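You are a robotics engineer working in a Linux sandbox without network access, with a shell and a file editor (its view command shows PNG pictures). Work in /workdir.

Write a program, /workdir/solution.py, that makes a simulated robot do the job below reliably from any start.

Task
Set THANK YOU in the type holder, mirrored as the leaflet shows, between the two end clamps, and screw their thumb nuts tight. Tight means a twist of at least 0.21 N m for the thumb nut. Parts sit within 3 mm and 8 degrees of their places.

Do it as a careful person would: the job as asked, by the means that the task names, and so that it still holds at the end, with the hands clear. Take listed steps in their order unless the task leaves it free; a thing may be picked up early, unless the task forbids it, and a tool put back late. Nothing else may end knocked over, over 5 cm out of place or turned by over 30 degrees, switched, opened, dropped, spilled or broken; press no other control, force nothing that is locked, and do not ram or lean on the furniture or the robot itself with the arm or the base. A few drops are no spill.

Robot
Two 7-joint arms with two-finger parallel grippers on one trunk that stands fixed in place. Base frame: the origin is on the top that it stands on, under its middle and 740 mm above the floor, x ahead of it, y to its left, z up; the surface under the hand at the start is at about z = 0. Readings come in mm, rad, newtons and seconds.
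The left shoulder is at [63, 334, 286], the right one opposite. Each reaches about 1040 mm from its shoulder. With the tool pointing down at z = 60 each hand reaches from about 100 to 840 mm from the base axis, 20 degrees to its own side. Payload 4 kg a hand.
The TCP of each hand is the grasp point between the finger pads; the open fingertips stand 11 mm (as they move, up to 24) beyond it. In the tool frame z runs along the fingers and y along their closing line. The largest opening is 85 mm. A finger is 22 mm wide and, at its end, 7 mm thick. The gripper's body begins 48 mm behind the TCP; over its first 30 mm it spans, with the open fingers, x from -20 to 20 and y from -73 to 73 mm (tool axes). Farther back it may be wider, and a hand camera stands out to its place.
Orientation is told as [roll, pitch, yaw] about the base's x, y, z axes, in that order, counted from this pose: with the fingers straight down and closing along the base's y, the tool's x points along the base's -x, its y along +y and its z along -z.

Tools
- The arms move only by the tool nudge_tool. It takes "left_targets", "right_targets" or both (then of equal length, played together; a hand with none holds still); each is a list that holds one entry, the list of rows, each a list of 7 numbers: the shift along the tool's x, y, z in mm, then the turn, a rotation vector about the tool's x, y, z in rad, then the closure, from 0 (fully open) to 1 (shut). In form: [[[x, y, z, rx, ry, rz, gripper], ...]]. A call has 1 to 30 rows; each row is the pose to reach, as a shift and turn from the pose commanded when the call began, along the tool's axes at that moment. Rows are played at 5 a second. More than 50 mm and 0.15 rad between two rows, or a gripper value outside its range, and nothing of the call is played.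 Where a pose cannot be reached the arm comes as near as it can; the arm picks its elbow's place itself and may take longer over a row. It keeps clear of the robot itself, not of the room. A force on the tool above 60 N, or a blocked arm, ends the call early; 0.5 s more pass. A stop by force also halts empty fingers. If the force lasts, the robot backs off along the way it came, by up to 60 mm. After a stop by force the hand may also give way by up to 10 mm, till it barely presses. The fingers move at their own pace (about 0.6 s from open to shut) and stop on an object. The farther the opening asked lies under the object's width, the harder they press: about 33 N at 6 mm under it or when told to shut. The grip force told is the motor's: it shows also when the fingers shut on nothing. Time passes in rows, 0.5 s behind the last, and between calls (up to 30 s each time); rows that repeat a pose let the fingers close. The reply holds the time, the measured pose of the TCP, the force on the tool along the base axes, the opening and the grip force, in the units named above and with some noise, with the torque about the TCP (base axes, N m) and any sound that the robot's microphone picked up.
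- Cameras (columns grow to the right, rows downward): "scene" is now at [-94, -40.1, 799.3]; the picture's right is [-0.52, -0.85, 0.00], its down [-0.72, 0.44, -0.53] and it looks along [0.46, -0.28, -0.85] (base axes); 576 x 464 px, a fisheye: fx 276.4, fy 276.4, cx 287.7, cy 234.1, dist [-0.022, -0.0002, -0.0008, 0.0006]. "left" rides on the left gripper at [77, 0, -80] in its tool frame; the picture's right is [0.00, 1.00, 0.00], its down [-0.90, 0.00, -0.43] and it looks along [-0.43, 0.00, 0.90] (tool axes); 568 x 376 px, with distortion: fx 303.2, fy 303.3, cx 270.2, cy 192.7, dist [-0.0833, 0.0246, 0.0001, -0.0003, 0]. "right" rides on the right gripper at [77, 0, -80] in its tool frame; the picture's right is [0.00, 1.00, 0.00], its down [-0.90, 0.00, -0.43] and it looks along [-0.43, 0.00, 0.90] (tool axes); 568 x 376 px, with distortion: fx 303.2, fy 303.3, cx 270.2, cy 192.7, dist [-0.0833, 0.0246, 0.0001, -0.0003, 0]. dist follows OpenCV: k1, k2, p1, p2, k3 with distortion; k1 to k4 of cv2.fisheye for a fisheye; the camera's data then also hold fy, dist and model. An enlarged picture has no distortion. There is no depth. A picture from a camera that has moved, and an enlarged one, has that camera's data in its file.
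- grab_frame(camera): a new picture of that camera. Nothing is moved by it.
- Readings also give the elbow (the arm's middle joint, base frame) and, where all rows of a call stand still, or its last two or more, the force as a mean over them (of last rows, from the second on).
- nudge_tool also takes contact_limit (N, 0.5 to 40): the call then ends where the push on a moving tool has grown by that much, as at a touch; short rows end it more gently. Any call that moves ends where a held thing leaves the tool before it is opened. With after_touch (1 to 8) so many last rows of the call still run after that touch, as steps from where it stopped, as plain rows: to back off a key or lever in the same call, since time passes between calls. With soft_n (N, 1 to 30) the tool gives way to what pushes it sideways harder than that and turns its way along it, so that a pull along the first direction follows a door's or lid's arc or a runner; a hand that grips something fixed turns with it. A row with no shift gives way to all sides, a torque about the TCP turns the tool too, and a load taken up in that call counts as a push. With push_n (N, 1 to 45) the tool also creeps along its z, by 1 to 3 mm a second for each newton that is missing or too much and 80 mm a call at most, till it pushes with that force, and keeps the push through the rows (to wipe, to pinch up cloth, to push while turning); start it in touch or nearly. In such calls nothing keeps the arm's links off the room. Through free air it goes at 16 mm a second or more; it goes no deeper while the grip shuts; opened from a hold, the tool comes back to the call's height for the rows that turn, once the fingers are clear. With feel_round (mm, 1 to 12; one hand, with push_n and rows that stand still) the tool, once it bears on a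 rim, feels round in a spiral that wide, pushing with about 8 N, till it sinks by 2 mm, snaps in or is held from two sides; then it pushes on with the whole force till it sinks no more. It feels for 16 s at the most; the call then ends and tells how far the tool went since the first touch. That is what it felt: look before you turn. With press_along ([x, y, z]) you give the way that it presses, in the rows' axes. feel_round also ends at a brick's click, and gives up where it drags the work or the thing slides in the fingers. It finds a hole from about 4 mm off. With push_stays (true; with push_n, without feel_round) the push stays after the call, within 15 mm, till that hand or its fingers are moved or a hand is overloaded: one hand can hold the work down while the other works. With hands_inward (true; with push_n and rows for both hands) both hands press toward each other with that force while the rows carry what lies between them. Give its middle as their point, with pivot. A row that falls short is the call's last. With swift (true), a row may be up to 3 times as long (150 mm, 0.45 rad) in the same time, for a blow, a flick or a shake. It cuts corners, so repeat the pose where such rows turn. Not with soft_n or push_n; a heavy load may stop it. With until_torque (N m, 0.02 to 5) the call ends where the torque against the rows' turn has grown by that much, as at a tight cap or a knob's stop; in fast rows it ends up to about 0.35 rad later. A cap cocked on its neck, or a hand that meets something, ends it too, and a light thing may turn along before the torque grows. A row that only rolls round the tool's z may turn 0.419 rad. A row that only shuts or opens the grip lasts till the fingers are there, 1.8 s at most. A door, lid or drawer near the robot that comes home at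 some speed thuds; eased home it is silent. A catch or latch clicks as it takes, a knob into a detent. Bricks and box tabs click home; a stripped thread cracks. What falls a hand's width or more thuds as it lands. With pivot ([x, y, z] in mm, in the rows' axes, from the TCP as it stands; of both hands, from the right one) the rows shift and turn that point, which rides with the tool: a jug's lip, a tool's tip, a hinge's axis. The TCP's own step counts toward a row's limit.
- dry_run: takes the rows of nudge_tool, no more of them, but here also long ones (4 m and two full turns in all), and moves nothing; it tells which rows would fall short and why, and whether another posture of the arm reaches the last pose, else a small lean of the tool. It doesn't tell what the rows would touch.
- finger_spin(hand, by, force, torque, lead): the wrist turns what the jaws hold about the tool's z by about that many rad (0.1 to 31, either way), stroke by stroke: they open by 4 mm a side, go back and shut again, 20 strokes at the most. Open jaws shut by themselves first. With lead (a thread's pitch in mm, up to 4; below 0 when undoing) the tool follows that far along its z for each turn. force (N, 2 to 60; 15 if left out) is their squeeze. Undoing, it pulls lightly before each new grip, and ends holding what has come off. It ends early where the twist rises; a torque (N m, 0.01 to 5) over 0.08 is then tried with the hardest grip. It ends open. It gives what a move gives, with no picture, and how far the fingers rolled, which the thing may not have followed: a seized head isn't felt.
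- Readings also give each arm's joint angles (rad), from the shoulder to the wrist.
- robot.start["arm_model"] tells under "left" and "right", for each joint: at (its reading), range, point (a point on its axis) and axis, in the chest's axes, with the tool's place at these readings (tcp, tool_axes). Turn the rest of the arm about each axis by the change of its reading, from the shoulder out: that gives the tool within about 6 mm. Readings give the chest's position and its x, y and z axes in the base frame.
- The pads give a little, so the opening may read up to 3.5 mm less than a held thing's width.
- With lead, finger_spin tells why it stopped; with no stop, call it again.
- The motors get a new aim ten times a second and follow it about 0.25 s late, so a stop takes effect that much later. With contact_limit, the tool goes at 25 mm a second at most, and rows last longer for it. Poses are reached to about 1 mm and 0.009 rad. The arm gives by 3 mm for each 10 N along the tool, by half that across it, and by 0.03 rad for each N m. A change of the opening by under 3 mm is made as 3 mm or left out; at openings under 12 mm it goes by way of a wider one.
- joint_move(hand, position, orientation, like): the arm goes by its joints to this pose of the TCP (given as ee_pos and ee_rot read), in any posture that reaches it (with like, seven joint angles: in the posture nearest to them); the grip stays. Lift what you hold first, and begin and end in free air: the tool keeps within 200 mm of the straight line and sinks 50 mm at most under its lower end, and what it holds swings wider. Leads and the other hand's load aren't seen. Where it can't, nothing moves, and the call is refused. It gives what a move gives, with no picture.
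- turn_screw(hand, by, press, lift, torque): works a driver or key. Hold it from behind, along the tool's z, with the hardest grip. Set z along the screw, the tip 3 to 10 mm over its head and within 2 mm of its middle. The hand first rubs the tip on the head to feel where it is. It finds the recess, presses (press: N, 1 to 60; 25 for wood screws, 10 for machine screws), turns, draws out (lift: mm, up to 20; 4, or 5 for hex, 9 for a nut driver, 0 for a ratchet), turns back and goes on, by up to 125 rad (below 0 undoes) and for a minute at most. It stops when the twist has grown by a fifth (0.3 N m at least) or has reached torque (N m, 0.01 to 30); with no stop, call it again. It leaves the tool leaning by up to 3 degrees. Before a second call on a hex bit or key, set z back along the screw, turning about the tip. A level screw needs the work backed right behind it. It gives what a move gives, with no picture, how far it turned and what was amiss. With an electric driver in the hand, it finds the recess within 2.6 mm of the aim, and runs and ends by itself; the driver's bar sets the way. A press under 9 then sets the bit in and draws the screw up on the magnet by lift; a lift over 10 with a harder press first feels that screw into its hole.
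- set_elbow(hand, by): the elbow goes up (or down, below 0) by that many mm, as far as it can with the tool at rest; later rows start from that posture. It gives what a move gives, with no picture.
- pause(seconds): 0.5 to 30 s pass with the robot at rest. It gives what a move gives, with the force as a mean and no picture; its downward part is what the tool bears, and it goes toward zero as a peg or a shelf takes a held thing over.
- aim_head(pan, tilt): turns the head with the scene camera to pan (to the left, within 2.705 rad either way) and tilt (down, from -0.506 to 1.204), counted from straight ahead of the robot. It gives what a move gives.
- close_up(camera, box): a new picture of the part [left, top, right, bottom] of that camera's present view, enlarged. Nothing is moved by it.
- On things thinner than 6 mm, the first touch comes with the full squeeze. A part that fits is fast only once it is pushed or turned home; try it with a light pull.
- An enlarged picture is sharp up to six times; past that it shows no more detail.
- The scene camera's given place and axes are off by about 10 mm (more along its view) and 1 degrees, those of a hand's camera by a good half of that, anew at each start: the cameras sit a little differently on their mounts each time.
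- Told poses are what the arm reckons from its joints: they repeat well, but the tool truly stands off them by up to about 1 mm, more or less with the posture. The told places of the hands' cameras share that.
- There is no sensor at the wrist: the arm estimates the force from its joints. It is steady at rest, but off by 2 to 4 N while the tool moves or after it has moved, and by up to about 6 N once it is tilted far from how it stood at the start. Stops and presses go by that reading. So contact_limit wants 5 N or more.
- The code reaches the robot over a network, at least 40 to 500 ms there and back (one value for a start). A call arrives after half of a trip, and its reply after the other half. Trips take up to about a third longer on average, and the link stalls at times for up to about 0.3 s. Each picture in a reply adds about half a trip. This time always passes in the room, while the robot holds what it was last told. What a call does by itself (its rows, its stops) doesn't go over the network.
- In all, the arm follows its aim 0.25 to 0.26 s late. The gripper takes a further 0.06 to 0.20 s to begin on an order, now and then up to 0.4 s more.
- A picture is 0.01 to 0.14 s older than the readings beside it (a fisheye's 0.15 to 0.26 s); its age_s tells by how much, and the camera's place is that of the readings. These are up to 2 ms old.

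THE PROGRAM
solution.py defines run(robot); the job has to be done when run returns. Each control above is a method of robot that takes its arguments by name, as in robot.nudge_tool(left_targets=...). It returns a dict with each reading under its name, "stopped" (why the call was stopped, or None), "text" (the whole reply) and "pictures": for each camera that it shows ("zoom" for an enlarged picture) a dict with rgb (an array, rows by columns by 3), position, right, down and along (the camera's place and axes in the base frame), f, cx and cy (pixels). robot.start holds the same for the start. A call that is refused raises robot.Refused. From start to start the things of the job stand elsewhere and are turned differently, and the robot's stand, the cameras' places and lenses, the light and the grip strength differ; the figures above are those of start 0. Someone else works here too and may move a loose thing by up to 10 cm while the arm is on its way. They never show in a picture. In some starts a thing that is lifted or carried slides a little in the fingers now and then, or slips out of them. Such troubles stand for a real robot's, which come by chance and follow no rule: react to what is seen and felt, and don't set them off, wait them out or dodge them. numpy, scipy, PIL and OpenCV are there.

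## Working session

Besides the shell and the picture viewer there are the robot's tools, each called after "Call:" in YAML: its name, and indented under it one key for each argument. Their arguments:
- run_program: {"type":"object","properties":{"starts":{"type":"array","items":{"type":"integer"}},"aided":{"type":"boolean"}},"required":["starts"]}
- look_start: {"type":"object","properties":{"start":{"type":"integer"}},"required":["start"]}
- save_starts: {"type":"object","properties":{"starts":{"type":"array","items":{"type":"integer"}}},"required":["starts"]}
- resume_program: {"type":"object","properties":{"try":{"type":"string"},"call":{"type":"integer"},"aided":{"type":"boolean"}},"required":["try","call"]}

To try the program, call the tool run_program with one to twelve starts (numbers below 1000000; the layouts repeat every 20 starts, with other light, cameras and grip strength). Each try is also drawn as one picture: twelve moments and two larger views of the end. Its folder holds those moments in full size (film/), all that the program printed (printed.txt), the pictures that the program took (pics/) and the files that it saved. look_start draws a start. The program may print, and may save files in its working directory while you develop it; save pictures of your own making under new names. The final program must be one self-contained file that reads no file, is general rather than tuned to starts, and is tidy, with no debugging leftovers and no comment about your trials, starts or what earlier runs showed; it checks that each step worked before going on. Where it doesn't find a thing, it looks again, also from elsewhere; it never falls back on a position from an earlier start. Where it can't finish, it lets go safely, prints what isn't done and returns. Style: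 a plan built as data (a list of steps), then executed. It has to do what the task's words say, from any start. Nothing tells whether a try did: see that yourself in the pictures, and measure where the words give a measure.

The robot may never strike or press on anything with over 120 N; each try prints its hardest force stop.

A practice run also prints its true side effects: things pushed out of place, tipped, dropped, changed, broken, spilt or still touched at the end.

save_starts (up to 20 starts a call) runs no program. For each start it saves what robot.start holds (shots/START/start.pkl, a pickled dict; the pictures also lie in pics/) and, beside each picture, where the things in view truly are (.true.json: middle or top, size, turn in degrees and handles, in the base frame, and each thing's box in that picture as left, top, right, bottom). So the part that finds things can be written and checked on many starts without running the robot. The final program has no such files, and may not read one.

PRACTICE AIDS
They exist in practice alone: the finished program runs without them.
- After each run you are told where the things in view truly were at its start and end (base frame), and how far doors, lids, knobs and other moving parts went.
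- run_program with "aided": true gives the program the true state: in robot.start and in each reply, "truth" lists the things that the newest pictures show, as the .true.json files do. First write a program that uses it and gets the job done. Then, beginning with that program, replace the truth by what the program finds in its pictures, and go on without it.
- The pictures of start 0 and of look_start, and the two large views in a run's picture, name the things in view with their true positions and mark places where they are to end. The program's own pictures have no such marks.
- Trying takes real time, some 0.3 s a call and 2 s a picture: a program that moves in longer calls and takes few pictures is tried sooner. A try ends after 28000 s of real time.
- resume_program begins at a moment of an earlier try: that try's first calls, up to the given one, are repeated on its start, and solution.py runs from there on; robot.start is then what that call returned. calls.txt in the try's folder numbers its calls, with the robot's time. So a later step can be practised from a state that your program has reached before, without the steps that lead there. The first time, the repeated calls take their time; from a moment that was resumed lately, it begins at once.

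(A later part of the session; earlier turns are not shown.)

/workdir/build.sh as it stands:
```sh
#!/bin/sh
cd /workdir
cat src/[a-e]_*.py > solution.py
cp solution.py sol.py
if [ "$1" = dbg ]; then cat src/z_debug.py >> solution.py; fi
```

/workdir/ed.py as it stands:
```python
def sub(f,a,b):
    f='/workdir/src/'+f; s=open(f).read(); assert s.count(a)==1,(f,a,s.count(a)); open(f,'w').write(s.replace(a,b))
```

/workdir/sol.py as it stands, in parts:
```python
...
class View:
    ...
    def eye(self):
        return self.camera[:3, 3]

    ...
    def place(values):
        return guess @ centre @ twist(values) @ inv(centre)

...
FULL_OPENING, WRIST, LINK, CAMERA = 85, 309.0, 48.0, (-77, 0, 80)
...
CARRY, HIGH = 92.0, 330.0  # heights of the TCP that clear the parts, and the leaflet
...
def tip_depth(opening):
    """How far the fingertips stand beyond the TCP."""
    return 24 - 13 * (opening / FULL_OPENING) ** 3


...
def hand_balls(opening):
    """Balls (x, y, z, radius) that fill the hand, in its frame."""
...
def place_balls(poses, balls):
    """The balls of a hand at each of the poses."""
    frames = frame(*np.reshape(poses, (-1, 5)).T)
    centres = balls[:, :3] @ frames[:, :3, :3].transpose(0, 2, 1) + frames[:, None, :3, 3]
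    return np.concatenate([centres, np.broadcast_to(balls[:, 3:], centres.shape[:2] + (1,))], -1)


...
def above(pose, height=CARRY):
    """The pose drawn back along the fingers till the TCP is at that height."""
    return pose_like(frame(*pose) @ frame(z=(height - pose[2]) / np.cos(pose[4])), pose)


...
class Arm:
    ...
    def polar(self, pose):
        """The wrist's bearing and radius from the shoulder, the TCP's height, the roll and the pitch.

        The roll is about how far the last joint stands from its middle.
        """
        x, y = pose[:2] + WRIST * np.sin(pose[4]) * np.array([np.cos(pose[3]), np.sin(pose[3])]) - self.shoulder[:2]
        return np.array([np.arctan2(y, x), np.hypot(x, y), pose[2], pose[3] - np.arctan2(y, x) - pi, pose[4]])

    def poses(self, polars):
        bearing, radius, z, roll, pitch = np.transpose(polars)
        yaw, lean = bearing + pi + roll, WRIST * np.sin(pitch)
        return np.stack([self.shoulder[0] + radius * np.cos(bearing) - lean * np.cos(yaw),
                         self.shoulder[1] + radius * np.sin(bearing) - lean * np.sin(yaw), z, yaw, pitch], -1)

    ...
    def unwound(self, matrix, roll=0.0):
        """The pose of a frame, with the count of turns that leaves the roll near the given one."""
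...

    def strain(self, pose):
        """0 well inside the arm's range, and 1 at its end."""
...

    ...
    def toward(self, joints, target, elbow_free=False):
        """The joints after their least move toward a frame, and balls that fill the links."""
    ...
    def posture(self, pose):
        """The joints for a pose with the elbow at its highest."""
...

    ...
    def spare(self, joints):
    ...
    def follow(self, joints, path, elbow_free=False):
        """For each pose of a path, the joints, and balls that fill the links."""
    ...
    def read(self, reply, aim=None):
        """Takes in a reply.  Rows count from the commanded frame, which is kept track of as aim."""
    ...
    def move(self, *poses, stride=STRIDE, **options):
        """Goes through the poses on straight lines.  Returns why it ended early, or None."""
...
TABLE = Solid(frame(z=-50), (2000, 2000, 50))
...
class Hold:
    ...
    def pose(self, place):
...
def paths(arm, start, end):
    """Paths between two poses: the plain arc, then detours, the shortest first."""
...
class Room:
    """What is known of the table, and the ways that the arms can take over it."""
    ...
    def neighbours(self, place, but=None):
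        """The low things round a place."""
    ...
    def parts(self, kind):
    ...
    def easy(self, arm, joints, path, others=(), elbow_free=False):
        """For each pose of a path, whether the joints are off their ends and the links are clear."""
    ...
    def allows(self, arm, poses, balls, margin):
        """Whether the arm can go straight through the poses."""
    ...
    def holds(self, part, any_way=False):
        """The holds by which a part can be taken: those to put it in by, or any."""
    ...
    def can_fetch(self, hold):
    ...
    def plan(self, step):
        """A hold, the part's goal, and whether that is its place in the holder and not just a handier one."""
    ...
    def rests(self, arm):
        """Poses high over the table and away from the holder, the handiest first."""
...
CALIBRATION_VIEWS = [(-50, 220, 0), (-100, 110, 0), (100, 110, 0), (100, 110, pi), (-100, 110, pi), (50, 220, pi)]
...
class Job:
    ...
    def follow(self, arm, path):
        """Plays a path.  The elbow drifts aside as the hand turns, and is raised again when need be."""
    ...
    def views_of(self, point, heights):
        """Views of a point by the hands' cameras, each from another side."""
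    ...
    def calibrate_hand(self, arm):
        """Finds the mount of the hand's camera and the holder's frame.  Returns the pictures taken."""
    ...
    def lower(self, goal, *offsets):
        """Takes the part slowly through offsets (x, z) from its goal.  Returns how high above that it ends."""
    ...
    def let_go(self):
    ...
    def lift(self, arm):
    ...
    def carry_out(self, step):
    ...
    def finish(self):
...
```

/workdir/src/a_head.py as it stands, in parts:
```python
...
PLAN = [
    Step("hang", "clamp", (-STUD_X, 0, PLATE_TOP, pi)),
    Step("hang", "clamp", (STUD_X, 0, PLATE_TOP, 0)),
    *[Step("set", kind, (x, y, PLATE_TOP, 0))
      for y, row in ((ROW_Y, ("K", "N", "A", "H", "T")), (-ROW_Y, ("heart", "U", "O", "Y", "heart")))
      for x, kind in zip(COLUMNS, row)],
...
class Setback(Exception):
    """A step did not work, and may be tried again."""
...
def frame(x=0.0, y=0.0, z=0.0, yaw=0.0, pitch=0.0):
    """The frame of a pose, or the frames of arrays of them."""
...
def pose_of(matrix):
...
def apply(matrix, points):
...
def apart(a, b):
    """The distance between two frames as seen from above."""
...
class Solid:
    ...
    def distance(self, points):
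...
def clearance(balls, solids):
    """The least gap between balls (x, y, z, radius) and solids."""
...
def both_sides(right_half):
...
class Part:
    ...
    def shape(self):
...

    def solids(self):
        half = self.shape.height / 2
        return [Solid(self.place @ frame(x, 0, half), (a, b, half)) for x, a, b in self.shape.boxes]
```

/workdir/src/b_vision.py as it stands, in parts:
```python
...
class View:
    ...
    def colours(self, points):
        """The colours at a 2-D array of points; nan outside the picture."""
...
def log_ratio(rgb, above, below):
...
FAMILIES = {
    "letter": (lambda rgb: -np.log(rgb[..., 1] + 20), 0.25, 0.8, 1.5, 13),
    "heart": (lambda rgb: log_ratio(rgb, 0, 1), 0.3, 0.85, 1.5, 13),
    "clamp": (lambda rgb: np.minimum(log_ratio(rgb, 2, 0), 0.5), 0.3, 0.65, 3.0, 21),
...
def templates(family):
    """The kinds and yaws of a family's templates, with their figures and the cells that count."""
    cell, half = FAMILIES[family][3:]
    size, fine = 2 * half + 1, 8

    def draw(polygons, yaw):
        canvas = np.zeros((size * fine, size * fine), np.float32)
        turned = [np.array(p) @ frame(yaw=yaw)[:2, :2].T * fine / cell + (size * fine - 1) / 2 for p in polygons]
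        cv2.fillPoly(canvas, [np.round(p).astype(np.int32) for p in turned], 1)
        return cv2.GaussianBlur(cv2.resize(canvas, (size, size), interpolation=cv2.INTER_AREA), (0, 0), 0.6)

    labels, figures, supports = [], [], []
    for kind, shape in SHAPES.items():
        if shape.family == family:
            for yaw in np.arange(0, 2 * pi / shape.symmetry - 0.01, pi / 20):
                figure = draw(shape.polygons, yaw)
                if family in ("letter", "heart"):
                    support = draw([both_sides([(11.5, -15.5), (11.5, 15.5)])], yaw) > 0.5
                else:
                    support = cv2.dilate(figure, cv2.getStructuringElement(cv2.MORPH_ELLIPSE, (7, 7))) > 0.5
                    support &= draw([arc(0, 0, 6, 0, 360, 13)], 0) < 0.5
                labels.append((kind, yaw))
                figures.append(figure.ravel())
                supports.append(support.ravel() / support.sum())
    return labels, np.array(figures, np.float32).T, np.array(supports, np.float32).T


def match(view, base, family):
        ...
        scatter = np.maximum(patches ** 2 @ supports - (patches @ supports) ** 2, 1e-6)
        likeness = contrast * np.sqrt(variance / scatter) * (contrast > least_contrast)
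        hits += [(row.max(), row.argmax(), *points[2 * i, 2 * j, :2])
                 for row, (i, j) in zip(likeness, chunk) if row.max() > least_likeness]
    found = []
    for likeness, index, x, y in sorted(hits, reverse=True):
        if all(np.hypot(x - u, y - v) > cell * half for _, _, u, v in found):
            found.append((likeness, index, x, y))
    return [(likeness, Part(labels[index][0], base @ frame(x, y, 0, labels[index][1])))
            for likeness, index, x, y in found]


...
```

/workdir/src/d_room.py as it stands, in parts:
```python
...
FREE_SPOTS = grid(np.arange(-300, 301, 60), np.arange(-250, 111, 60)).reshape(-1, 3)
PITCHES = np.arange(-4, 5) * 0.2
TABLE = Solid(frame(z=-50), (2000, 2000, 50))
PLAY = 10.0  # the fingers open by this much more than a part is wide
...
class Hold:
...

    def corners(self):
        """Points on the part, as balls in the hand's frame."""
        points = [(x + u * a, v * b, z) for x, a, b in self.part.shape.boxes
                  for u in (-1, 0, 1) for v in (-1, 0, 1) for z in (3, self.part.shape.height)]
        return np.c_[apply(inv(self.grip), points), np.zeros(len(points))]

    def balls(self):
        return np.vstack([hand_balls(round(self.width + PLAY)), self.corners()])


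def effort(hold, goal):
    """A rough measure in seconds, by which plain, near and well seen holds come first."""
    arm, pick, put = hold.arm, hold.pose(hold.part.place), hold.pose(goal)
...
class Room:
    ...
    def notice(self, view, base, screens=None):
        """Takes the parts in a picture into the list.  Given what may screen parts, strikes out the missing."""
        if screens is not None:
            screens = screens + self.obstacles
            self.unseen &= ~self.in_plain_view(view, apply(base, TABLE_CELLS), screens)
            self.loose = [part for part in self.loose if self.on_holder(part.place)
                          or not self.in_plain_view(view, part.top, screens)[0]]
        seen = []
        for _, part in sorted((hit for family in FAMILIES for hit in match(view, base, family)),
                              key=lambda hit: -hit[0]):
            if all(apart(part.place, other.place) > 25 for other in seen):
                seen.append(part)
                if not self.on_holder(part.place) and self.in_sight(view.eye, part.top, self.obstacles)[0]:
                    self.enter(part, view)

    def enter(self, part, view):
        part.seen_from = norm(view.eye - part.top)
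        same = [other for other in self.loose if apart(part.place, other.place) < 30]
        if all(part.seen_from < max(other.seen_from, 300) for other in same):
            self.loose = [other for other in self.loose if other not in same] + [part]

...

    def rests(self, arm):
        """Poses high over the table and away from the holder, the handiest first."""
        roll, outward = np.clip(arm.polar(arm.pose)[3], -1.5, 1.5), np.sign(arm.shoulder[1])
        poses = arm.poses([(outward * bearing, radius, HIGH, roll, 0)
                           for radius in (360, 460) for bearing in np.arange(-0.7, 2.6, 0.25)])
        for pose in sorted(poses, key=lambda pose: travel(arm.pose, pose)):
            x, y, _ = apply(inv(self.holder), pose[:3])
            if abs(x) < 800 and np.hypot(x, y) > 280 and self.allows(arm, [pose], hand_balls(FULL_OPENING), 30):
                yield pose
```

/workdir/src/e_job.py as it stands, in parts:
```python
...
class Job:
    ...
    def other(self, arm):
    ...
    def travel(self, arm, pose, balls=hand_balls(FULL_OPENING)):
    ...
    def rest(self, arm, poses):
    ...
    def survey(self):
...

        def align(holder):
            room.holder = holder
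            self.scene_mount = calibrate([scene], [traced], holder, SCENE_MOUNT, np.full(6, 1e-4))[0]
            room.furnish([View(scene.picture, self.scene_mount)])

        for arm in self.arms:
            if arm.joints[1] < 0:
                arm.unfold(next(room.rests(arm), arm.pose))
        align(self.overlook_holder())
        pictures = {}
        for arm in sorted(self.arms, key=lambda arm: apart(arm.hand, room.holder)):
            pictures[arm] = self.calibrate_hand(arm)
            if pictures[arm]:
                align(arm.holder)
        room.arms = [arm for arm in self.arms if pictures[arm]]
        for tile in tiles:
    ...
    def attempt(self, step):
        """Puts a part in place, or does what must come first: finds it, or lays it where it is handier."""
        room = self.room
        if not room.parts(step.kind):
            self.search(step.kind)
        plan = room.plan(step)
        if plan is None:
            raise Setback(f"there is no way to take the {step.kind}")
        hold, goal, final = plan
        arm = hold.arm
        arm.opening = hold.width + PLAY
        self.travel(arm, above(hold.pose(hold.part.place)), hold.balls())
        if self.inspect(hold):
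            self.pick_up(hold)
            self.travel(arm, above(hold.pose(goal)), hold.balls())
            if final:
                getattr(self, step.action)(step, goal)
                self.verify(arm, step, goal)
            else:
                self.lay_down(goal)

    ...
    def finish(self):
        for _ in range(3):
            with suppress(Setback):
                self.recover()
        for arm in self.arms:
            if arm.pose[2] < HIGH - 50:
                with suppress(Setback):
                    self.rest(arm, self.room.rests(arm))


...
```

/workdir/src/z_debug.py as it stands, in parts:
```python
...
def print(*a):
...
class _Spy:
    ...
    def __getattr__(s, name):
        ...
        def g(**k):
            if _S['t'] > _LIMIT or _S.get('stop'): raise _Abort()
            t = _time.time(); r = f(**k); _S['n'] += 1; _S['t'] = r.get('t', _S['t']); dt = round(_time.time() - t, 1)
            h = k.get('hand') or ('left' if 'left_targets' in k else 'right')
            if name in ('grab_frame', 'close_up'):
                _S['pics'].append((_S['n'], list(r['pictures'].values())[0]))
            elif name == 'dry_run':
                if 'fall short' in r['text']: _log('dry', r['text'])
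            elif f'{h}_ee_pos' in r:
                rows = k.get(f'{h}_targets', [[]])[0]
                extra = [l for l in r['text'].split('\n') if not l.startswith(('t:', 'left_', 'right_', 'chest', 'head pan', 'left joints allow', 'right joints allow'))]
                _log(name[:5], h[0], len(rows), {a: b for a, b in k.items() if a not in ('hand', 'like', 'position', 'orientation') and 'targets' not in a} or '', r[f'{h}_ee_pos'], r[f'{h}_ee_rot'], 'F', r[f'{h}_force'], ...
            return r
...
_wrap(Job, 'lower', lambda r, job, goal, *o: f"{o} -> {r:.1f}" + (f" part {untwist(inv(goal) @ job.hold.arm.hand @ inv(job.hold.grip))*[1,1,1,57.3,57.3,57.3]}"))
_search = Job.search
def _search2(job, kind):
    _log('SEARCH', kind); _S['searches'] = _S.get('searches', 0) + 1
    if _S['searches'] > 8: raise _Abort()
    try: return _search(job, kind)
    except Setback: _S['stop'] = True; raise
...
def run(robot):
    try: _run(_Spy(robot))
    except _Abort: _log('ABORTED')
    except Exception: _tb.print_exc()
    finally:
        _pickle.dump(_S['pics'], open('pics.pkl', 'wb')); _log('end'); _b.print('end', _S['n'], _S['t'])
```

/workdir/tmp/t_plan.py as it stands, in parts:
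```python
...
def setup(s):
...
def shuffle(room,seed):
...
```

View /workdir/runs/017_start16/film.png

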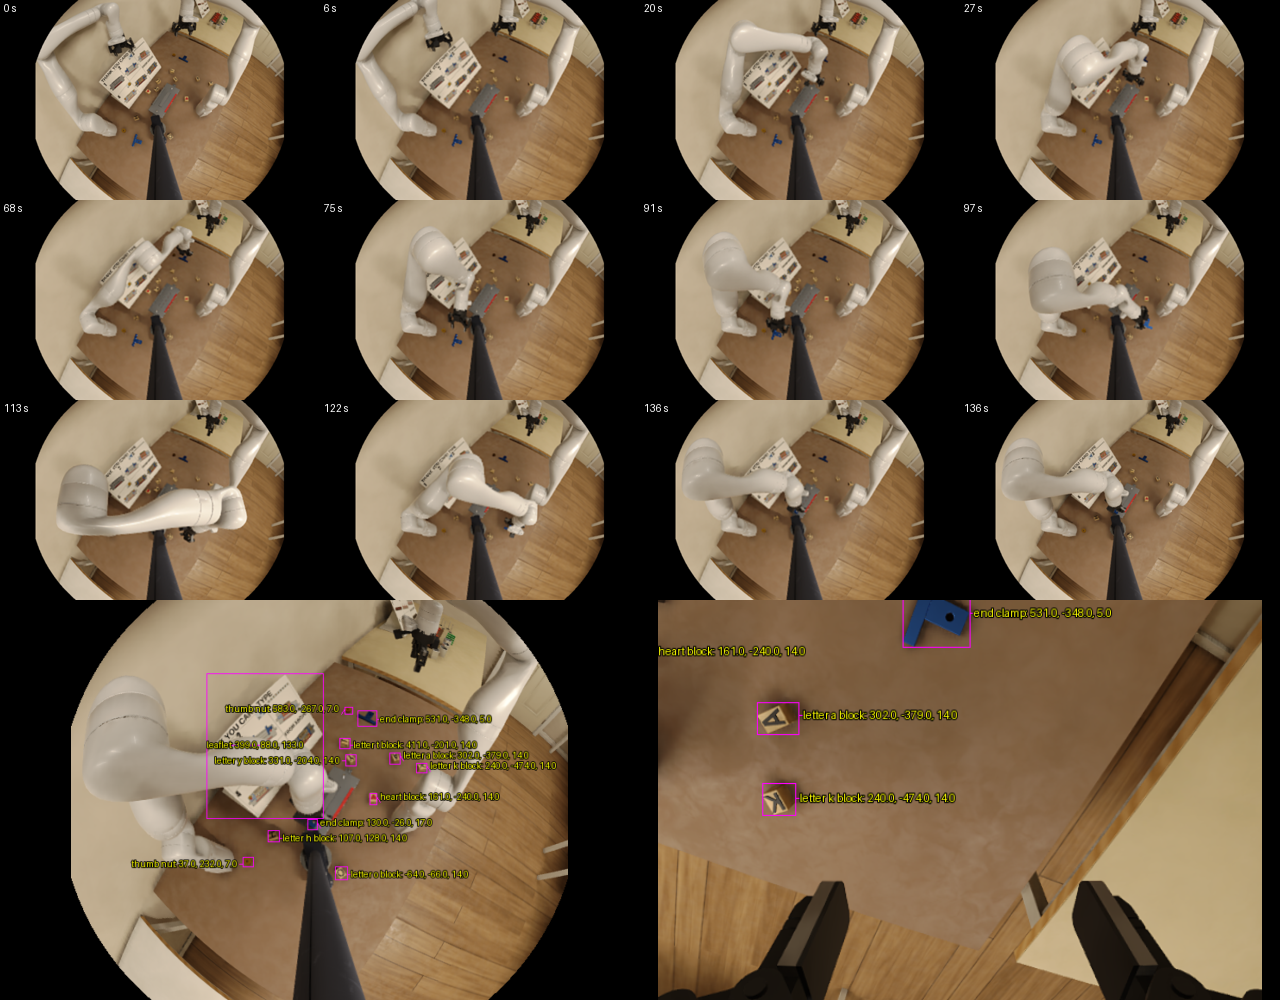

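```bash
cd /workdir && export OMP_NUM_THREADS=1; cat > tmp/v3.py <<'E'
import sys; sys.path.insert(0,'/workdir/tmp')
from t_plan import *
for s in range(20):
    if s==15: continue
    arms,room=setup(s)
    for a in arms:
        p=above(a.pose,max(330,a.pose[2]))
        print(s,a.name,'polar',a.polar(p),'q',a.joints,'strain',round(a.strain(p),2),'spare',a.spare(a.posture(p)).min().round(2), 'clear',round(clearance(place_balls([p],hand_balls(85)),room.obstacles)))
E
python tmp/v3.py; cat runs/017_start16/calls.txt | sed -n 30,36p | cut -c1-200
```

```text
0 left polar [ -0.81 460.1  330.    -2.33  -0.  ] q [ 0.66  0.4  -0.22  1.48  0.09  1.26  2.25] strain 0 spare 0.36 clear 113
0 right polar [ -0.45 450.09 330.    -2.7   -0.  ] q [-0.02  0.39  0.64  1.51 -0.24  1.32 -2.47] strain 0.25 spare 0.34 clear 324
1 left polar [ -0.53 558.75 345.3   -2.61  -0.  ] q [ 0.38  0.65 -0.37  0.85  0.22  1.67  2.48] strain 0.02 spare 0.38 clear 77
1 right polar [ -0.24 426.41 330.    -2.9   -0.  ] q [ 0.34  0.39  0.82  1.65 -0.3   1.23 -2.6 ] strain 0.8 spare 0.15 clear 162
2 left polar [ -0.47 534.39 330.    -2.67  -0.  ] q [ 0.2   0.61 -0.55  1.08  0.31  1.52  2.46] strain 0.19 spare 0.38 clear 74
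2 right polar [ -0.02 367.4  330.     3.16  -0.  ] q [ 2.1  -0.73  1.39  1.75  0.72  1.56  2.35] strain 1.46 spare -0.1 clear 163
3 left polar [  0.46 486.56 330.     2.69  -0.  ] q [-0.07  0.5   0.62  1.44 -0.29  1.3  -2.43] strain 0.22 spare 0.37 clear 115
3 right polar [  0.85 477.09 353.5    2.29  -0.  ] q [ 0.85  0.4   0.    1.21 -0.    1.54  2.3 ] strain 0 spare 0.4 clear 255
4 left polar [ -0.64 603.7  330.    -2.5   -0.  ] q [ 0.64  0.76  0.    0.78 -0.    1.61  2.5 ] strain 0.49 spare 0.3 clear 60
4 right polar [ -0.31 351.28 335.5   -2.83  -0.  ] q [ 0.57  0.13  1.01  1.68 -0.11  1.39 -2.68] strain 0.62 spare 0.1 clear 232
5 left polar [  0.14 336.44 330.    -3.27  -0.  ] q [ 1.87 -0.65  1.3   1.77  0.63  1.57  2.5 ] strain 1.78 spare -0.22 clear 213
5 right polar [  0.8  454.22 332.3    2.34   0.  ] q [ 0.78  0.35 -0.02  1.35  0.01  1.44  2.34] strain 0 spare 0.35 clear 119
6 left polar [ -0.47 535.01 330.    -2.67  -0.  ] q [ 0.2   0.62 -0.52  1.18  0.3   1.41  2.46] strain 0.18 spare 0.38 clear 29
6 right polar [ -0.09 420.6  335.6   -3.05  -0.  ] q [ 0.72  0.44  1.25  1.48 -0.41  1.51 -2.62] strain 1.18 spare 0.01 clear 290
7 left polar [  0.33 377.35 330.7    2.81  -0.  ] q [ 0.28  0.19  0.76  1.62 -0.13  1.39 -2.65] strain 0.55 spare 0.16 clear 254
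7 right polar [  0.91 503.54 330.     2.23  -0.  ] q [ 0.88  0.53 -0.04  1.42  0.02  1.2   2.22] strain 0 spare 0.47 clear 142
8 left polar [ -0.52 552.36 340.4   -2.63  -0.  ] q [ 0.35  0.63 -0.38  0.9   0.22  1.64  2.5 ] strain 0.07 spare 0.42 clear 50
8 right polar [ -0.15 458.25 330.    -3.    -0.  ] q [ 0.55  0.59  1.15  1.56 -0.55  1.35 -2.48] strain 1.04 spare 0.06 clear 323
9 left polar [ -0.72 417.4  330.    -2.42  -0.  ] q [ 0.59  0.27 -0.17  1.51  0.04  1.36  2.38] strain 0 spare 0.26 clear 63
9 right polar [  0.16 307.65 354.3    2.99   0.  ] q [ 2.   -0.54  1.21  1.74  0.5   1.61  2.31] strain 1.02 spare -0.01 clear 201
10 left polar [ -0.57 575.1  330.    -2.57  -0.  ] q [ 0.43  0.69 -0.31  0.96  0.2   1.51  2.45] strain 0 spare 0.39 clear 51
10 right polar [ -0.51 493.8  330.    -2.64  -0.  ] q [-0.11  0.52  0.66  1.39 -0.32  1.33 -2.37] strain 0.09 spare 0.42 clear 368
11 left polar [ -0.87 487.44 330.    -2.27  -0.  ] q [ 0.93  0.45  0.1   1.38 -0.04  1.32  2.31] strain 0 spare 0.43 clear 217
11 right polar [ -0.65 469.89 330.    -2.49  -0.  ] q [-0.46  0.43  0.28  1.51 -0.13  1.22 -2.37] strain 0 spare 0.38 clear 182
12 left polar [  0.69 463.74 330.     2.45  -0.  ] q [-0.42  0.38  0.42  1.35 -0.15  1.44 -2.31] strain 0 spare 0.37 clear 349
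12 right polar [  0.9  500.32 330.     2.24  -0.  ] q [ 0.88  0.52 -0.03  1.43  0.02  1.2   2.23] strain 0 spare 0.46 clear 141
13 left polar [ -0.61 591.52 330.    -2.53  -0.  ] q [ 0.61  0.72 -0.01  0.8   0.01  1.62  2.52] strain 0.22 spare 0.35 clear 57
13 right polar [ -0.45 356.22 330.    -2.69  -0.  ] q [-0.04  0.13  0.48  1.73 -0.06  1.3  -2.61] strain 0.23 spare 0.12 clear 239
14 left polar [ -0.77 441.83 330.    -2.37  -0.  ] q [ 0.69  0.36 -0.12  1.55  0.04  1.24  2.33] strain 0 spare 0.32 clear 114
14 right polar [ -0.45 492.31 330.    -2.69  -0.  ] q [-0.03  0.5   0.72  1.31 -0.33  1.45 -2.41] strain 0.23 spare 0.37 clear 364
16 left polar [ -0.52 446.81 330.    -2.62  -0.  ] q [ 0.12  0.41 -0.59  1.48  0.23  1.32  2.41] strain 0.05 spare 0.33 clear 27
16 right polar [  0.14 414.17 332.5    3.    -0.  ] q [-0.65  0.54 -1.31  1.46  0.52  1.53  2.5 ] strain 1.05 spare 0.05 clear 199
17 left polar [ -0.81 569.56 349.2   -2.33  -0.  ] q [ 0.83  0.66  0.06  0.79 -0.04  1.7   2.35] strain 0.01 spare 0.34 clear 122
17 right polar [ -0.6  476.74 330.    -2.54  -0.  ] q [-0.33  0.43  0.44  1.4  -0.18  1.36 -2.37] strain 0 spare 0.4 clear 357
18 left polar [ -0.6  584.55 330.    -2.54  -0.  ] q [ 0.47  0.72 -0.31  0.87  0.2   1.58  2.44] strain 0.07 spare 0.37 clear 52
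18 right polar [ -0.67 466.31 330.    -2.47  -0.  ] q [-0.5   0.41  0.26  1.48 -0.11  1.26 -2.37] strain 0 spare 0.38 clear 351
19 left polar [ -0.84 472.31 338.2   -2.3   -0.  ] q [ 0.82  0.39 -0.03  1.27  0.01  1.48  2.3 ] strain 0 spare 0.39 clear 195
19 right polar [ -0.56 480.55 330.    -2.58  -0.  ] q [-0.27  0.45  0.47  1.41 -0.21  1.33 -2.4 ] strain 0 spare 0.41 clear 150
30 30.5 s nudge_tool
31 30.6 s grab_frame
32 60.7 s dry_run
33 64.1 s nudge_tool
34 65.2 s set_elbow
35 65.3 s dry_run
36 67.7 s nudge_tool
```

```bash
cd /workdir && export OMP_NUM_THREADS=1; cat > tmp/v3.py <<'E'
import sys; sys.path.insert(0,'/workdir/tmp')
from t_plan import *
arms,room=setup(16); arm=arms[1]
print(arm.pose, arm.polar(arm.pose), arm.posture(arm.pose), arm.limits.T)
for x, z, yaw in CALIBRATION_VIEWS:
    polar = arm.polar(arm.unwound(room.holder @ frame(x, 0, z, yaw)))
    choices = [arm.poses(polar + (0, out, up, turn, 0)) for out, up, turn in sorted(
                itertools.product((0, 40, -40, 80, -80, -120, -160), (0, 50), (0, 0.5, -0.5)),
                key=lambda change: norm(np.multiply(change, (1, 1, 100))))]
    pose = next((pose for pose in choices if room.allows(arm, [pose], hand_balls(FULL_OPENING), 20)), None)
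    print(pose, pose is not None and arm.polar(pose))
    if pose is not None:
        path=next(paths(arm,arm.pose,pose))
        print(room.easy(arm,arm.posture(arm.pose),path), clearance(place_balls(path,hand_balls(85)),room.obstacles))
        print(arm.follow(arm.posture(arm.pose),path)[0][:3])
E
python tmp/v3.py
```

```text
[ 470.7  -272.2   332.5     6.28   -0.  ] [  0.14 414.17 332.5    3.    -0.  ] [0.14 0.25 0.   1.49 0.   1.4  3.  ] [[-3.05  0.   -3.05  0.03 -3.05 -2.04 -3.05]
 [ 3.05  2.2   3.05  2.53  3.05  2.04  3.05]]
[173.35 -13.54 220.     5.5    0.  ] [  1.23 336.15 220.     1.13   0.  ]
[ True  True  True  True  True  True  True  True  True  True  True] 116.43193745453071
[[0.24 0.24 0.   1.53 0.   1.37 2.83]
 [0.33 0.23 0.   1.58 0.   1.33 2.66]
 [0.43 0.22 0.   1.63 0.   1.29 2.49]]
[116.45 -55.02 110.     5.5    0.  ] [  1.37 280.71 110.     0.99   0.  ]
[ True  True  True  True  True  True  True  True  True  True  True  True  True] 34.6096129887479
[[0.23 0.23 0.   1.56 0.   1.34 2.85]
 [0.33 0.22 0.   1.64 0.   1.28 2.69]
 [0.42 0.21 0.   1.71 0.   1.22 2.54]]
[ 265.92 -157.26  110.      5.5     0.  ] [  0.7  268.8  110.     1.66   0.  ]
[ True  True  True  True  True  True  True  True] 142.03230127702946
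[[0.21 0.22 0.   1.61 0.   1.3  2.84]
 [0.28 0.2  0.   1.73 0.   1.21 2.67]
 [0.35 0.19 0.   1.85 0.   1.11 2.5 ]]
[ 265.92 -157.26  110.      2.36    0.  ] [  0.7  268.8  110.    -1.48   0.  ]
[ True  True  True  True  True  True  True  True  True  True  True  True  True  True  True  True  True  True  True  True  True  True  True  True  True  True  True  True  True] 131.97679511794098
[[0.16 0.24 0.   1.52 0.   1.38 2.85]
 [0.17 0.23 0.   1.56 0.   1.35 2.69]
 [0.19 0.23 0.   1.59 0.   1.32 2.54]]
[116.45 -55.02 110.     2.36   0.  ] [  1.37 280.71 110.    -2.15   0.  ]
[ True  True  True  True  True  True  True  True  True  True  True  True  True  True  True  True  True  True  True  True  True  True  True  True  True  True  True  True  True] 54.12778249701913
[[0.18 0.24 0.   1.52 0.   1.38 2.83]
 [0.22 0.24 0.   1.55 0.   1.35 2.65]
 [0.26 0.23 0.   1.59 0.   1.32 2.47]]
[255.93 -90.98 220.     2.36   0.  ] [  0.88 309.08 220.    -1.67   0.  ]
[ True  True  True  True  True  True  True  True  True  True  True  True  True  True  True  True  True  True  True  True  True  True  True  True  True  True  True  True  True] 132.24925283151276
[[0.16 0.24 0.   1.51 0.   1.39 2.84]
 [0.19 0.24 0.   1.53 0.   1.37 2.68]
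 [0.21 0.23 0.   1.55 0.   1.36 2.52]]
```

```bash
cd /workdir && export OMP_NUM_THREADS=1; cat > tmp/t_job.py <<'E'
"""kinematic dry run of the whole Job logic with true perception"""
import sys; sys.path.insert(0,'/workdir/tmp')
from t_plan import *
T=[0]; LOG=[]
def _set(arm):
    arm.hand=arm.aim=frame(*arm.pose); arm.pose=arm.unwound(arm.aim,arm.senses[1]*arm.joints[6])
def play(arm,path,**o):
    for F in frame(*np.array(path).T):
        for _ in range(3): arm.joints,_=arm.toward(arm.joints,F,True)
    T[0]+=len(path)/5+.8; arm.pose=np.array(path[-1]); _set(arm)
    g=min(clearance(np.c_[np.array([s.place[:3,3] for s in a.solids()]),[s.radius for s in a.solids()]],b.solids()) for a,b in (arm.both,arm.both[::-1]))
    if g<5: print('   ARMS CLOSE',round(g))
def would_pass(arm,path): return arm.spare(arm.follow(arm.joints,np.array(path),True)[0]).min()>0
def raise_elbow(arm):
    q=arm.posture(arm.pose); T[0]+=1.5
    if arm.spare(q).min()>0: arm.joints=q
def unfold(arm,pose): arm.pose=pose; arm.joints=arm.posture(pose); _set(arm); T[0]+=17
def set_opening(arm,o):
    arm.opening=o; arm.width=o if o else arm.job.want; T[0]+=1.5
Arm.play,Arm.would_pass,Arm.raise_elbow,Arm.unfold,Arm.set_opening=play,would_pass,raise_elbow,unfold,set_opening
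Arm.spin=lambda arm: True
class V: picture=1
Arm.look=lambda arm: V
class J(Job):
    def inspect(s,hold): s.want=hold.width; return True
    def check_hold(s): pass
    def check_stand(s,l): pass
    def take_in(s,*a): pass
    def hang(s,step,goal,depth=2.5): s.lower(goal,(0,0)); s.let_go()
    def verify(s,arm,step,goal): s.lift(arm); s.room.placed[step]=Part(step.kind,goal)
    def search(s,kind): raise Setback('search')
def go(s,seed):
    arms,room=setup(s); T[0]=0; t0=time.time()
    if seed: shuffle(room,seed*100+s)
    j=J.__new__(J); j.arms=arms; j.room=room; j.hold=None
    for a in arms: a.both=arms; a.job=j
    sol.fit=lambda *a:(None,1,None); sol.trace=lambda *a:None; sol.calibrate=lambda *a:(np.eye(4),room.holder,0); sol.View=lambda *a:V
    print('START',s,'rests',[len(list(room.rests(a))) for a in arms])
    try:
        j.get_ready() if hasattr(j,'get_ready') else [(a.pose[2]<HIGH and a.move(above(a.pose,HIGH)), a.joints[1]<0 and a.unfold(next(room.rests(a),a.pose))) for a in arms]
        next(j.views_of(room.holder[:3,3],[HIGH]))
        n={a:len(j.calibrate_hand(a)) for a in sorted(arms,key=lambda a:apart(a.hand,room.holder))}
    except Setback as e: print('survey',e); return
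    room.arms=[a for a in arms if n[a]]
    for step in PLAN:
        if room.parts(step.kind) and not j.carry_out(step): print('FAILED',step,[pose_of(p.place) for p in room.parts(step.kind)]); break
    j.finish()
    print('  views',[n[a] for a in arms],'t',round(T[0]),'cpu',round(time.time()-t0),'end z',[round(a.pose[2]) for a in arms]); sys.stdout.flush()
sol.print=lambda *a: None if a[0].startswith('Done') else print('   ',*a)
if __name__=='__main__':
    for s in sys.argv[2:]: go(int(s),int(sys.argv[1]))
E
./build.sh; (timeout 570 python tmp/t_job.py 0 16 0 1 2 3 4 5 6 7 > tmp/p1.txt 2>&1 &  timeout 570 python tmp/t_job.py 0 8 9 10 11 12 13 14 17 18 19 > tmp/p2.txt 2>&1; wait); cat tmp/p1.txt tmp/p2.txt
```

```text
START 16 rests [2, 24]
    The right hand's camera could not be calibrated, so that hand is left out.
  views [6, 0] t 469 cpu 77 end z [92, 330]
START 0 rests [3, 19]
  views [6, 6] t 376 cpu 12 end z [330, 330]
START 1 rests [15, 21]
  views [6, 6] t 381 cpu 15 end z [330, 330]
START 2 rests [16, 21]
  views [6, 6] t 420 cpu 15 end z [330, 330]
START 3 rests [17, 12]
  views [6, 6] t 358 cpu 15 end z [330, 330]
START 4 rests [3, 18]
  views [6, 6] t 370 cpu 13 end z [330, 330]
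START 5 rests [20, 2]
    Setback: the right arm is in the way.
    Setback: the right arm is in the way.
    Setback: the right arm is in the way.
    Setback: the right arm is in the way.
    Setback: the right arm is in the way.
    Setback: the right arm is in the way.
    Setback: the right arm is in the way.
    Setback: the right arm is in the way.
FAILED set the T at x 48, y 28 [array([ 308.  , -265.  ,    0.  ,   -1.43,    0.  ])]
  views [6, 6] t 186 cpu 12 end z [330, 330]
START 6 rests [2, 20]
    Setback: there is no way to take the H.
    Setback: there is no way to take the H.
    Setback: there is no way to take the H.
    Setback: there is no way to take the H.
    Setback: there is no way to take the H.
    Setback: there is no way to take the H.
    Setback: there is no way to take the H.
    Setback: there is no way to take the H.
FAILED set the H at x 24, y 28 [array([  25.  , -254.  ,    0.  ,   -2.71,    0.  ])]
  views [6, 6] t 184 cpu 9 end z [330, 330]
START 7 rests [18, 3]
  views [6, 6] t 381 cpu 11 end z [330, 330]
START 8 rests [5, 23]
  views [6, 6] t 404 cpu 47 end z [330, 330]
START 9 rests [1, 19]
    Setback: the left arm is in the way.
    Setback: the left arm is in the way.
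    Setback: the left arm is in the way.
    Setback: the left arm is in the way.
    Setback: the left arm is in the way.
    Setback: the left arm is in the way.
    Setback: the left arm is in the way.
    Setback: the left arm is in the way.
FAILED hang the clamp at x 100, y 0 []
  views [6, 6] t 209 cpu 6 end z [330, 330]
START 10 rests [3, 18]
  views [6, 6] t 356 cpu 10 end z [330, 330]
START 11 rests [12, 18]
  views [6, 6] t 428 cpu 17 end z [330, 330]
START 12 rests [18, 3]
  views [6, 6] t 400 cpu 13 end z [330, 330]
START 13 rests [3, 18]
    Setback: the left arm is in the way.
    Setback: the left arm is in the way.
    Setback: the left arm is in the way.
    Setback: the left arm is in the way.
    Setback: the left arm is in the way.
    Setback: the left arm is in the way.
    Setback: the left arm is in the way.
FAILED hang the clamp at x 100, y 0 [array([270.69,  63.23,   0.  ,   2.56,  -0.  ])]
  views [6, 6] t 87 cpu 4 end z [330, 330]
START 14 rests [3, 18]
    Setback: the left arm is in the way.
    Setback: the left arm is in the way.
    Setback: the left arm is in the way.
    Setback: the left arm is in the way.
    Setback: the left arm is in the way.
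    Setback: the left arm is in the way.
    Setback: the left arm is in the way.
    Setback: the left arm is in the way.
FAILED set the heart at x 48, y -28 [array([333.  ,  74.  ,   0.  ,   2.11,   0.  ])]
  views [6, 6] t 281 cpu 15 end z [330, 330]
START 17 rests [2, 20]
  views [6, 6] t 355 cpu 13 end z [330, 330]
START 18 rests [2, 20]
  views [6, 6] t 368 cpu 18 end z [330, 330]
START 19 rests [15, 20]
  views [6, 6] t 463 cpu 24 end z [330, 330]
```

```bash
cd /workdir && export OMP_NUM_THREADS=1; cat > tmp/v3.py <<'E'
import sys; sys.path.insert(0,'/workdir/tmp')
from t_plan import *
arms,room=setup(6)
for a in arms:
    a.pose=np.r_[a.pose[:2],330,a.polar(a.pose)[0]+pi,0]; a.joints=a.posture(a.pose)
p=room.parts('H')[0]; print(pose_of(p.place))
for h in room.holds(p,True): print(h.arm.name,h.pose(p.place),h.width,room.can_fetch(h))
print(room.plan([s for s in PLAN if s.kind=='H'][0]))
for s in range(20):
    if s==15: continue
    arms,room=setup(s)
    print(s,[(q.kind,round(min(norm(q.place[:2,3]-c) for c in ([63,334],[63,-334]))),round(norm(q.place[:2,3]))) for q in room.loose if min(norm(q.place[:2,3]-c) for c in ([63,334],[63,-334],[0,0]))<125])
E
python tmp/v3.py
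```

```text
[  25.   -254.      0.     -2.71    0.  ]
None
0 [('heart', 292, 102), ('clamp', 223, 124)]
1 []
2 [('T', 123, 339), ('K', 97, 276), ('heart', 311, 90)]
3 [('N', 107, 385)]
4 []
5 []
6 [('H', 89, 255), ('nut', 124, 281)]
7 []
8 [('H', 313, 114), ('clamp', 248, 120), ('nut', 106, 249)]
9 [('heart', 110, 331), ('clamp', 245, 119)]
10 []
11 [('T', 112, 337), ('K', 98, 380)]
12 [('U', 293, 106)]
13 []
14 []
16 [('O', 297, 92), ('nut', 105, 235)]
17 []
18 [('heart', 114, 227)]
19 []
```

```bash
cd /workdir && export OMP_NUM_THREADS=1; cat > tmp/v3.py <<'E'
import sys; sys.path.insert(0,'/workdir/tmp')
from t_plan import *
arms,room=setup(6)
p=room.parts('H')[0]; print(pose_of(p.place)); shape=p.shape; low=room.neighbours(p.place,p)+[TABLE]
for arm, (x, turn, width, direct), pitch in itertools.product(arms, shape.holds, np.arange(-8,9)/10):
    tips = frame(x, 0, shape.tip_height + 11 * abs(np.sin(pitch)), turn, pitch)
    hold = Hold(arm, p, tips @ frame(z=tip_depth(width)), width)
    pose,balls=hold.pose(p.place),hold.balls()
    c=clearance(place_balls(np.linspace(above(pose),pose,5),balls),room.obstacles)
    if c>-5:
        q=arm.posture(above(pose)); L=arm.follow(q,np.array([above(pose),pose]))[1]
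        print(arm.name,width,round(pitch,1),'obs',round(c),'low',round(clearance(place_balls(np.linspace(pose, above(pose), 7), balls), low)),'strain',round(max(arm.strain(pose),arm.strain(above(pose))),2),arm.polar(pose),'spare',arm.spare(q).min().round(2),'links',[round(clearance(L,[s])) for s in room.fixed])
E
python tmp/v3.py
```

```text
[  25.   -254.      0.     -2.71    0.  ]
left 24 -0.6 obs 6 low 3 strain 0 [ -1.84 429.38  39.28  -2.44  -0.6 ] spare 0.53 links [208, 160, 140, -44, -28, 176]
left 24 -0.5 obs 18 low 3 strain 0 [ -1.8  451.33  39.58  -2.48  -0.5 ] spare 0.63 links [230, 183, 165, -16, -28, 149]
left 24 -0.4 obs 18 low 3 strain 0 [ -1.76 475.25  39.62  -2.52  -0.4 ] spare 0.66 links [252, 206, 190, 7, -28, 121]
left 24 -0.3 obs 13 low 3 strain 0 [ -1.72 500.89  39.4   -2.55  -0.3 ] spare 0.69 links [273, 228, 213, 30, -28, 93]
left 24 -0.2 obs -1 low 3 strain 0 [ -1.69 527.97  38.92  -2.59  -0.2 ] spare 0.6 links [293, 251, 236, 47, -28, 64]
left 24 0.6 obs 5 low 3 strain 0 [ -1.84 429.38  39.28   0.71   0.6 ] spare 0.53 links [208, 160, 140, -44, -28, 176]
right 24 -0.6 obs 6 low 3 strain 0.85 [  2.01 271.5   39.28   0.    -0.6 ] spare 0.23 links [221, 173, 153, -18, 309, -28]
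right 24 -0.5 obs 18 low 3 strain 1.46 [  2.01 243.15  39.58   0.    -0.5 ] spare 0.13 links [242, 195, 177, 14, 338, -28]
right 24 -0.4 obs 18 low 3 strain 2.07 [  2.01 213.2   39.62   0.    -0.4 ] spare 0.03 links [263, 218, 201, 49, 368, -28]
right 24 -0.3 obs 13 low 3 strain 2.7 [  2.01 181.96  39.4    0.    -0.3 ] spare -0.06 links [285, 241, 225, 86, 400, -28]
right 24 -0.2 obs -1 low 3 strain 3.34 [  2.01 149.74  38.92   0.    -0.2 ] spare -0.16 links [307, 264, 250, 124, 432, -28]
right 24 0.6 obs 5 low 3 strain 1.42 [  2.01 271.5   39.28  -3.14   0.6 ] spare -0.09 links [220, 173, 153, -18, 309, -28]
```

```bash
cd /workdir && export OMP_NUM_THREADS=1; python - <<'E'
from ed import sub
sub('d_room.py','PITCHES = np.arange(-4, 5) * 0.2','PITCHES = np.arange(-8, 9) * 0.1\nRESTS = [(360, HIGH), (460, HIGH), (350, 450), (245, 135)]  # radius from the shoulder, and height')
sub('d_room.py','[:12]:','[:24]:')
s=open('src/d_room.py').read(); i=s.index('    def rests(self, arm):')
s=s[:i]+'''    def rests(self, arm):
        """Poses in which an arm can wait, as far as it can swing to either side; the handiest first."""
        start, _, _, roll, _ = arm.polar(arm.pose)
        found = []
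        for sense in (1, -1):
            for bearing in np.arange(start + sense * 0.125, sense * 2.9, sense * 0.25):
                poses = arm.poses([(bearing, radius, z, np.clip(roll, -1.5, 1.5), 0) for radius, z in RESTS])
                poses = [pose for pose in poses if self.allows(arm, [pose], hand_balls(FULL_OPENING), 20)]
                if not poses:
                    break
                found += [pose for pose in poses if abs(apply(inv(self.holder), pose[:3])[0]) < 800]
        return sorted(found, key=lambda pose: travel(arm.pose, pose))


'''
open('src/d_room.py','w').write(s)
sub('e_job.py','''                arm.unfold(next(room.rests(arm), arm.pose))''','''                arm.unfold(next((pose for pose in room.rests(arm) if pose[2] >= HIGH), arm.pose))''')
sub('e_job.py','''            if arm.pose[2] < HIGH - 50:
                with suppress(Setback):
                    self.rest(arm, self.room.rests(arm))''','''            if arm.pose[2] < HIGH - 50:
                with suppress(Setback):
                    self.rest(arm, (pose for pose in self.room.rests(arm) if pose[2] >= HIGH))''')
# perception
sub('b_vision.py','''    "letter": (lambda rgb: -np.log(rgb[..., 1] + 20), 0.25, 0.8, 1.5, 13),
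    "heart": (lambda rgb: log_ratio(rgb, 0, 1), 0.3, 0.85, 1.5, 13),''','''    "letter": (lambda rgb: -np.log(rgb[..., 1:].max(-1) + 20), 0.25, 0.8, 1.5, 13),
    "heart": (lambda rgb: log_ratio(rgb, 0, 1) - np.abs(log_ratio(rgb, 1, 2)) / 2, 0.3, 0.85, 1.5, 13),''')
sub('b_vision.py','''both_sides([(11.5, -15.5), (11.5, 15.5)])''','''both_sides([(10.5, -14.5), (10.5, 14.5)])''')
sub('b_vision.py','''    return [(likeness, Part(labels[index][0], base @ frame(x, y, 0, labels[index][1])))
            for likeness, index, x, y in found]''','''    parts = [(likeness, Part(labels[index][0], base @ frame(x, y, 0, labels[index][1])))
             for likeness, index, x, y in found]
    return [(likeness, part) for likeness, part in parts if np.isfinite(view.colours(part.corners()[None])).all()]''')
sub('a_head.py','''    def solids(self):
        half''','''    def corners(self):
        """Points on the edges of its top and its underside."""
        return apply(self.place, [(x + u * a, v * b, z) for x, a, b in self.shape.boxes
                                  for u in (-1, 0, 1) for v in (-1, 0, 1) for z in (3, self.shape.height)])

    def overlaps(self, other):
        return apart(self.place, other.place) < 70 and min(
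            solid.distance(a.top - (0, 0, a.shape.height - 5)) for a, b in ((self, other), (other, self))
            for solid in b.solids()) < 9

    def solids(self):
        half''')
sub('d_room.py','''    def corners(self):
        """Points on the part, as balls in the hand's frame."""
        points = [(x + u * a, v * b, z) for x, a, b in self.part.shape.boxes
                  for u in (-1, 0, 1) for v in (-1, 0, 1) for z in (3, self.part.shape.height)]
        return np.c_[apply(inv(self.grip), points), np.zeros(len(points))]

    def balls(self):
        return np.vstack([hand_balls(round(self.width + PLAY)), self.corners()])''','''    def balls(self):
        corners = Part(self.part.kind, inv(self.grip)).corners()
        return np.vstack([hand_balls(round(self.width + PLAY)), np.c_[corners, np.zeros(len(corners))]])''')
sub('d_room.py','''            if all(apart(part.place, other.place) > 25 for other in seen):''','''            if not any(part.overlaps(other) for other in seen):''')
sub('d_room.py','''if apart(part.place, other.place) < 30]''','''if part.overlaps(other) or
                other.kind == part.kind and apart(part.place, other.place) < 30]''')
sub('e_job.py','''        if plan is None:
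            raise Setback(f"there is no way to take the {step.kind}")''','''        if plan is None:
            room.barred.clear()
            for arm, view in itertools.islice(self.views_of(room.parts(step.kind)[0].top, [150, 220, HIGH]), 1):
                self.take_in(view, arm.holder)
            raise Setback(f"there is no way to take the {step.kind}")''')
# debug wrapper
sub('z_debug.py','''                _S['pics'].append((_S['n'], list(r['pictures'].values())[0]))''','''                _S['pics'].append((_S['n'], list(r['pictures'].values())[0], k['camera'], r.get('truth')))''')
sub('z_debug.py','''            return r
        return g
def _wrap''','''                if 'left the tool' in r['text']:
                    _b.print(_S['n'], 'SLIP', h, r[f'{h}_ee_pos']); s.pause(seconds=1)
                    for cam in (h, 'scene'): s.grab_frame(camera=cam)
            return r
        return g
def _wrap''')
sub('z_debug.py','''_pickle.dump(_S['pics'], open('pics.pkl', 'wb'))''','''j = _S.get('job'); _pickle.dump((_S['pics'], {**{a.name: (a.mount, a.holder) for a in j.arms}, 'scene': (j.scene_mount, j.room.holder)}), open('pics.pkl', 'wb'))''')
sub('z_debug.py','''_search = Job.search''','''_wrap(Job, '__init__', lambda r, job, robot: _S.update(job=job))
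_search = Job.search''')
sub('z_debug.py',"_S['searches'] > 8","_S['searches'] > 5")
E
sed -i 's/a.unfold(next(room.rests(a),a.pose))/a.unfold(next(p for p in room.rests(a) if p[2]>=330))/' tmp/t_job.py
sed -i "s/lambda \*a: None if a\[0\].startswith('Done')/lambda *a: None if a[0].startswith('Done')/" tmp/t_job.py
./build.sh; (timeout 570 python tmp/t_job.py 0 16 0 1 2 3 4 5 6 7 > tmp/p1.txt 2>&1 &  timeout 570 python tmp/t_job.py 0 8 9 10 11 12 13 14 17 18 19 > tmp/p2.txt 2>&1; wait); cat tmp/p1.txt tmp/p2.txt | uniq -c
```

```text
      1 START 16 rests [16, 82]
      8     Setback: the left arm is in the way.
      1 FAILED hang the clamp at x 100, y 0 [array([-56.09, 141.82,   0.  ,  -2.08,  -0.  ])]
      1   views [6, 6] t 67 cpu 189 end z [330, 330]
      1 START 0 rests [21, 74]
      1   views [6, 6] t 383 cpu 25 end z [330, 330]
      1 START 1 rests [60, 75]
      1   views [6, 6] t 373 cpu 29 end z [330, 330]
      1 START 2 rests [71, 73]
      1   views [6, 6] t 417 cpu 30 end z [330, 330]
      1 START 3 rests [75, 46]
      1   views [6, 6] t 360 cpu 31 end z [330, 330]
      1 START 4 rests [32, 83]
      1   views [6, 6] t 371 cpu 22 end z [330, 330]
      1 START 5 rests [82, 22]
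      1   views [6, 5] t 353 cpu 70 end z [330, 450]
      1 START 6 rests [36, 82]
      1   views [6, 6] t 398 cpu 18 end z [450, 330]
      1 START 7 rests [83, 32]
      1   views [6, 6] t 385 cpu 12 end z [330, 330]
      1 START 8 rests [19, 83]
      1   views [6, 6] t 426 cpu 58 end z [450, 330]
      1 START 9 rests [19, 82]
      1   views [6, 6] t 410 cpu 34 end z [330, 330]
      1 START 10 rests [22, 75]
      1   views [6, 6] t 358 cpu 21 end z [450, 330]
      1 START 11 rests [57, 83]
      1   views [6, 6] t 428 cpu 39 end z [330, 330]
      1 START 12 rests [74, 29]
      1   views [6, 6] t 399 cpu 18 end z [330, 450]
      1 START 13 rests [30, 75]
      1   views [6, 6] t 399 cpu 26 end z [450, 330]
      1 START 14 rests [21, 75]
      1   views [6, 6] t 344 cpu 22 end z [330, 330]
      1 START 17 rests [19, 82]
      1   views [6, 6] t 363 cpu 19 end z [330, 330]
      1 START 18 rests [22, 74]
      1   views [6, 6] t 376 cpu 24 end z [330, 330]
      1 START 19 rests [56, 83]
      1   views [6, 6] t 456 cpu 48 end z [330, 450]
```

```bash
cd /workdir && export OMP_NUM_THREADS=1; cat > tmp/v3.py <<'E'
import sys; sys.path.insert(0,'/workdir/tmp')
from t_job import *
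sol.ATTEMPTS=2
mr=Job.make_room; rs=Job.rest; pl=Room.plan
def make_room(j,arm,sweep):
    g=clearance(sweep,arm.solids()); t=time.time()
    if g<60: print('make_room',arm.name,arm.polar(arm.pose),'gap',round(g),[round(clearance(sweep,[s])) for s in arm.solids()[:2]],[round(clearance(sweep,arm.solids(p))) for p in j.room.rests(arm)])
    try: mr(j,arm,sweep)
    finally:
        if g<60: print('  ->',arm.polar(arm.pose),round(clearance(sweep,arm.solids())),round(time.time()-t,1))
def plan(room,step):
    r=pl(room,step); print(step,r[0].arm.name,r[2],r[0].pose(r[0].part.place),r[0].pose(r[1])); return r
Job.make_room=make_room; Room.plan=plan
go(16,0)
E
python tmp/v3.py 2>&1 | head -40
```

```text
START 16 rests [16, 82]
make_room left [ -1.21 483.1  220.     0.42   0.  ] gap -70 [112, -70] [-64, -83, -60, -54, -40, -18, -5, -21, -11, -31, -47, -53, -28, -4, -1, 66, 60, 90, 80]
  -> [ -1.83 460.   330.     0.42   0.  ] 90 0.4
hang the clamp at x -100, y 0 right True [ 538.42 -355.42   26.13    5.5    -0.  ] [124.5  -15.84  38.13   2.36  -0.  ]
hang the clamp at x 100, y 0 right False [-49.25 150.03  23.58   2.64  -0.1 ] [ 402.92 -295.4    23.58    3.08   -0.1 ]
make_room left [ -1.83 460.   330.     0.42   0.  ] gap -21 [61, -21] [-67, -79, -81, -70, -77, -46, -80, 14, -46, -52, 21, 34, 90, -13, 83, 103, 105]
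  -> [ -1.83 460.   330.     0.42   0.  ] -21 9.5
    Setback: the left arm is in the way.
hang the clamp at x 100, y 0 right False [-49.25 150.03  23.58   2.64  -0.1 ] [ 402.92 -295.4    23.58    3.08   -0.1 ]
make_room left [ -1.83 460.   330.     0.42   0.  ] gap -21 [61, -21] [-67, -79, -81, -70, -77, -46, -80, 14, -46, -52, 21, 34, 90, -13, 83, 103, 105]
  -> [ -1.83 460.   330.     0.42   0.  ] -21 11.1
    Setback: the left arm is in the way.
FAILED hang the clamp at x 100, y 0 [array([-56.09, 141.82,   0.  ,  -2.08,  -0.  ])]
  views [6, 6] t 67 cpu 33 end z [330, 330]
```

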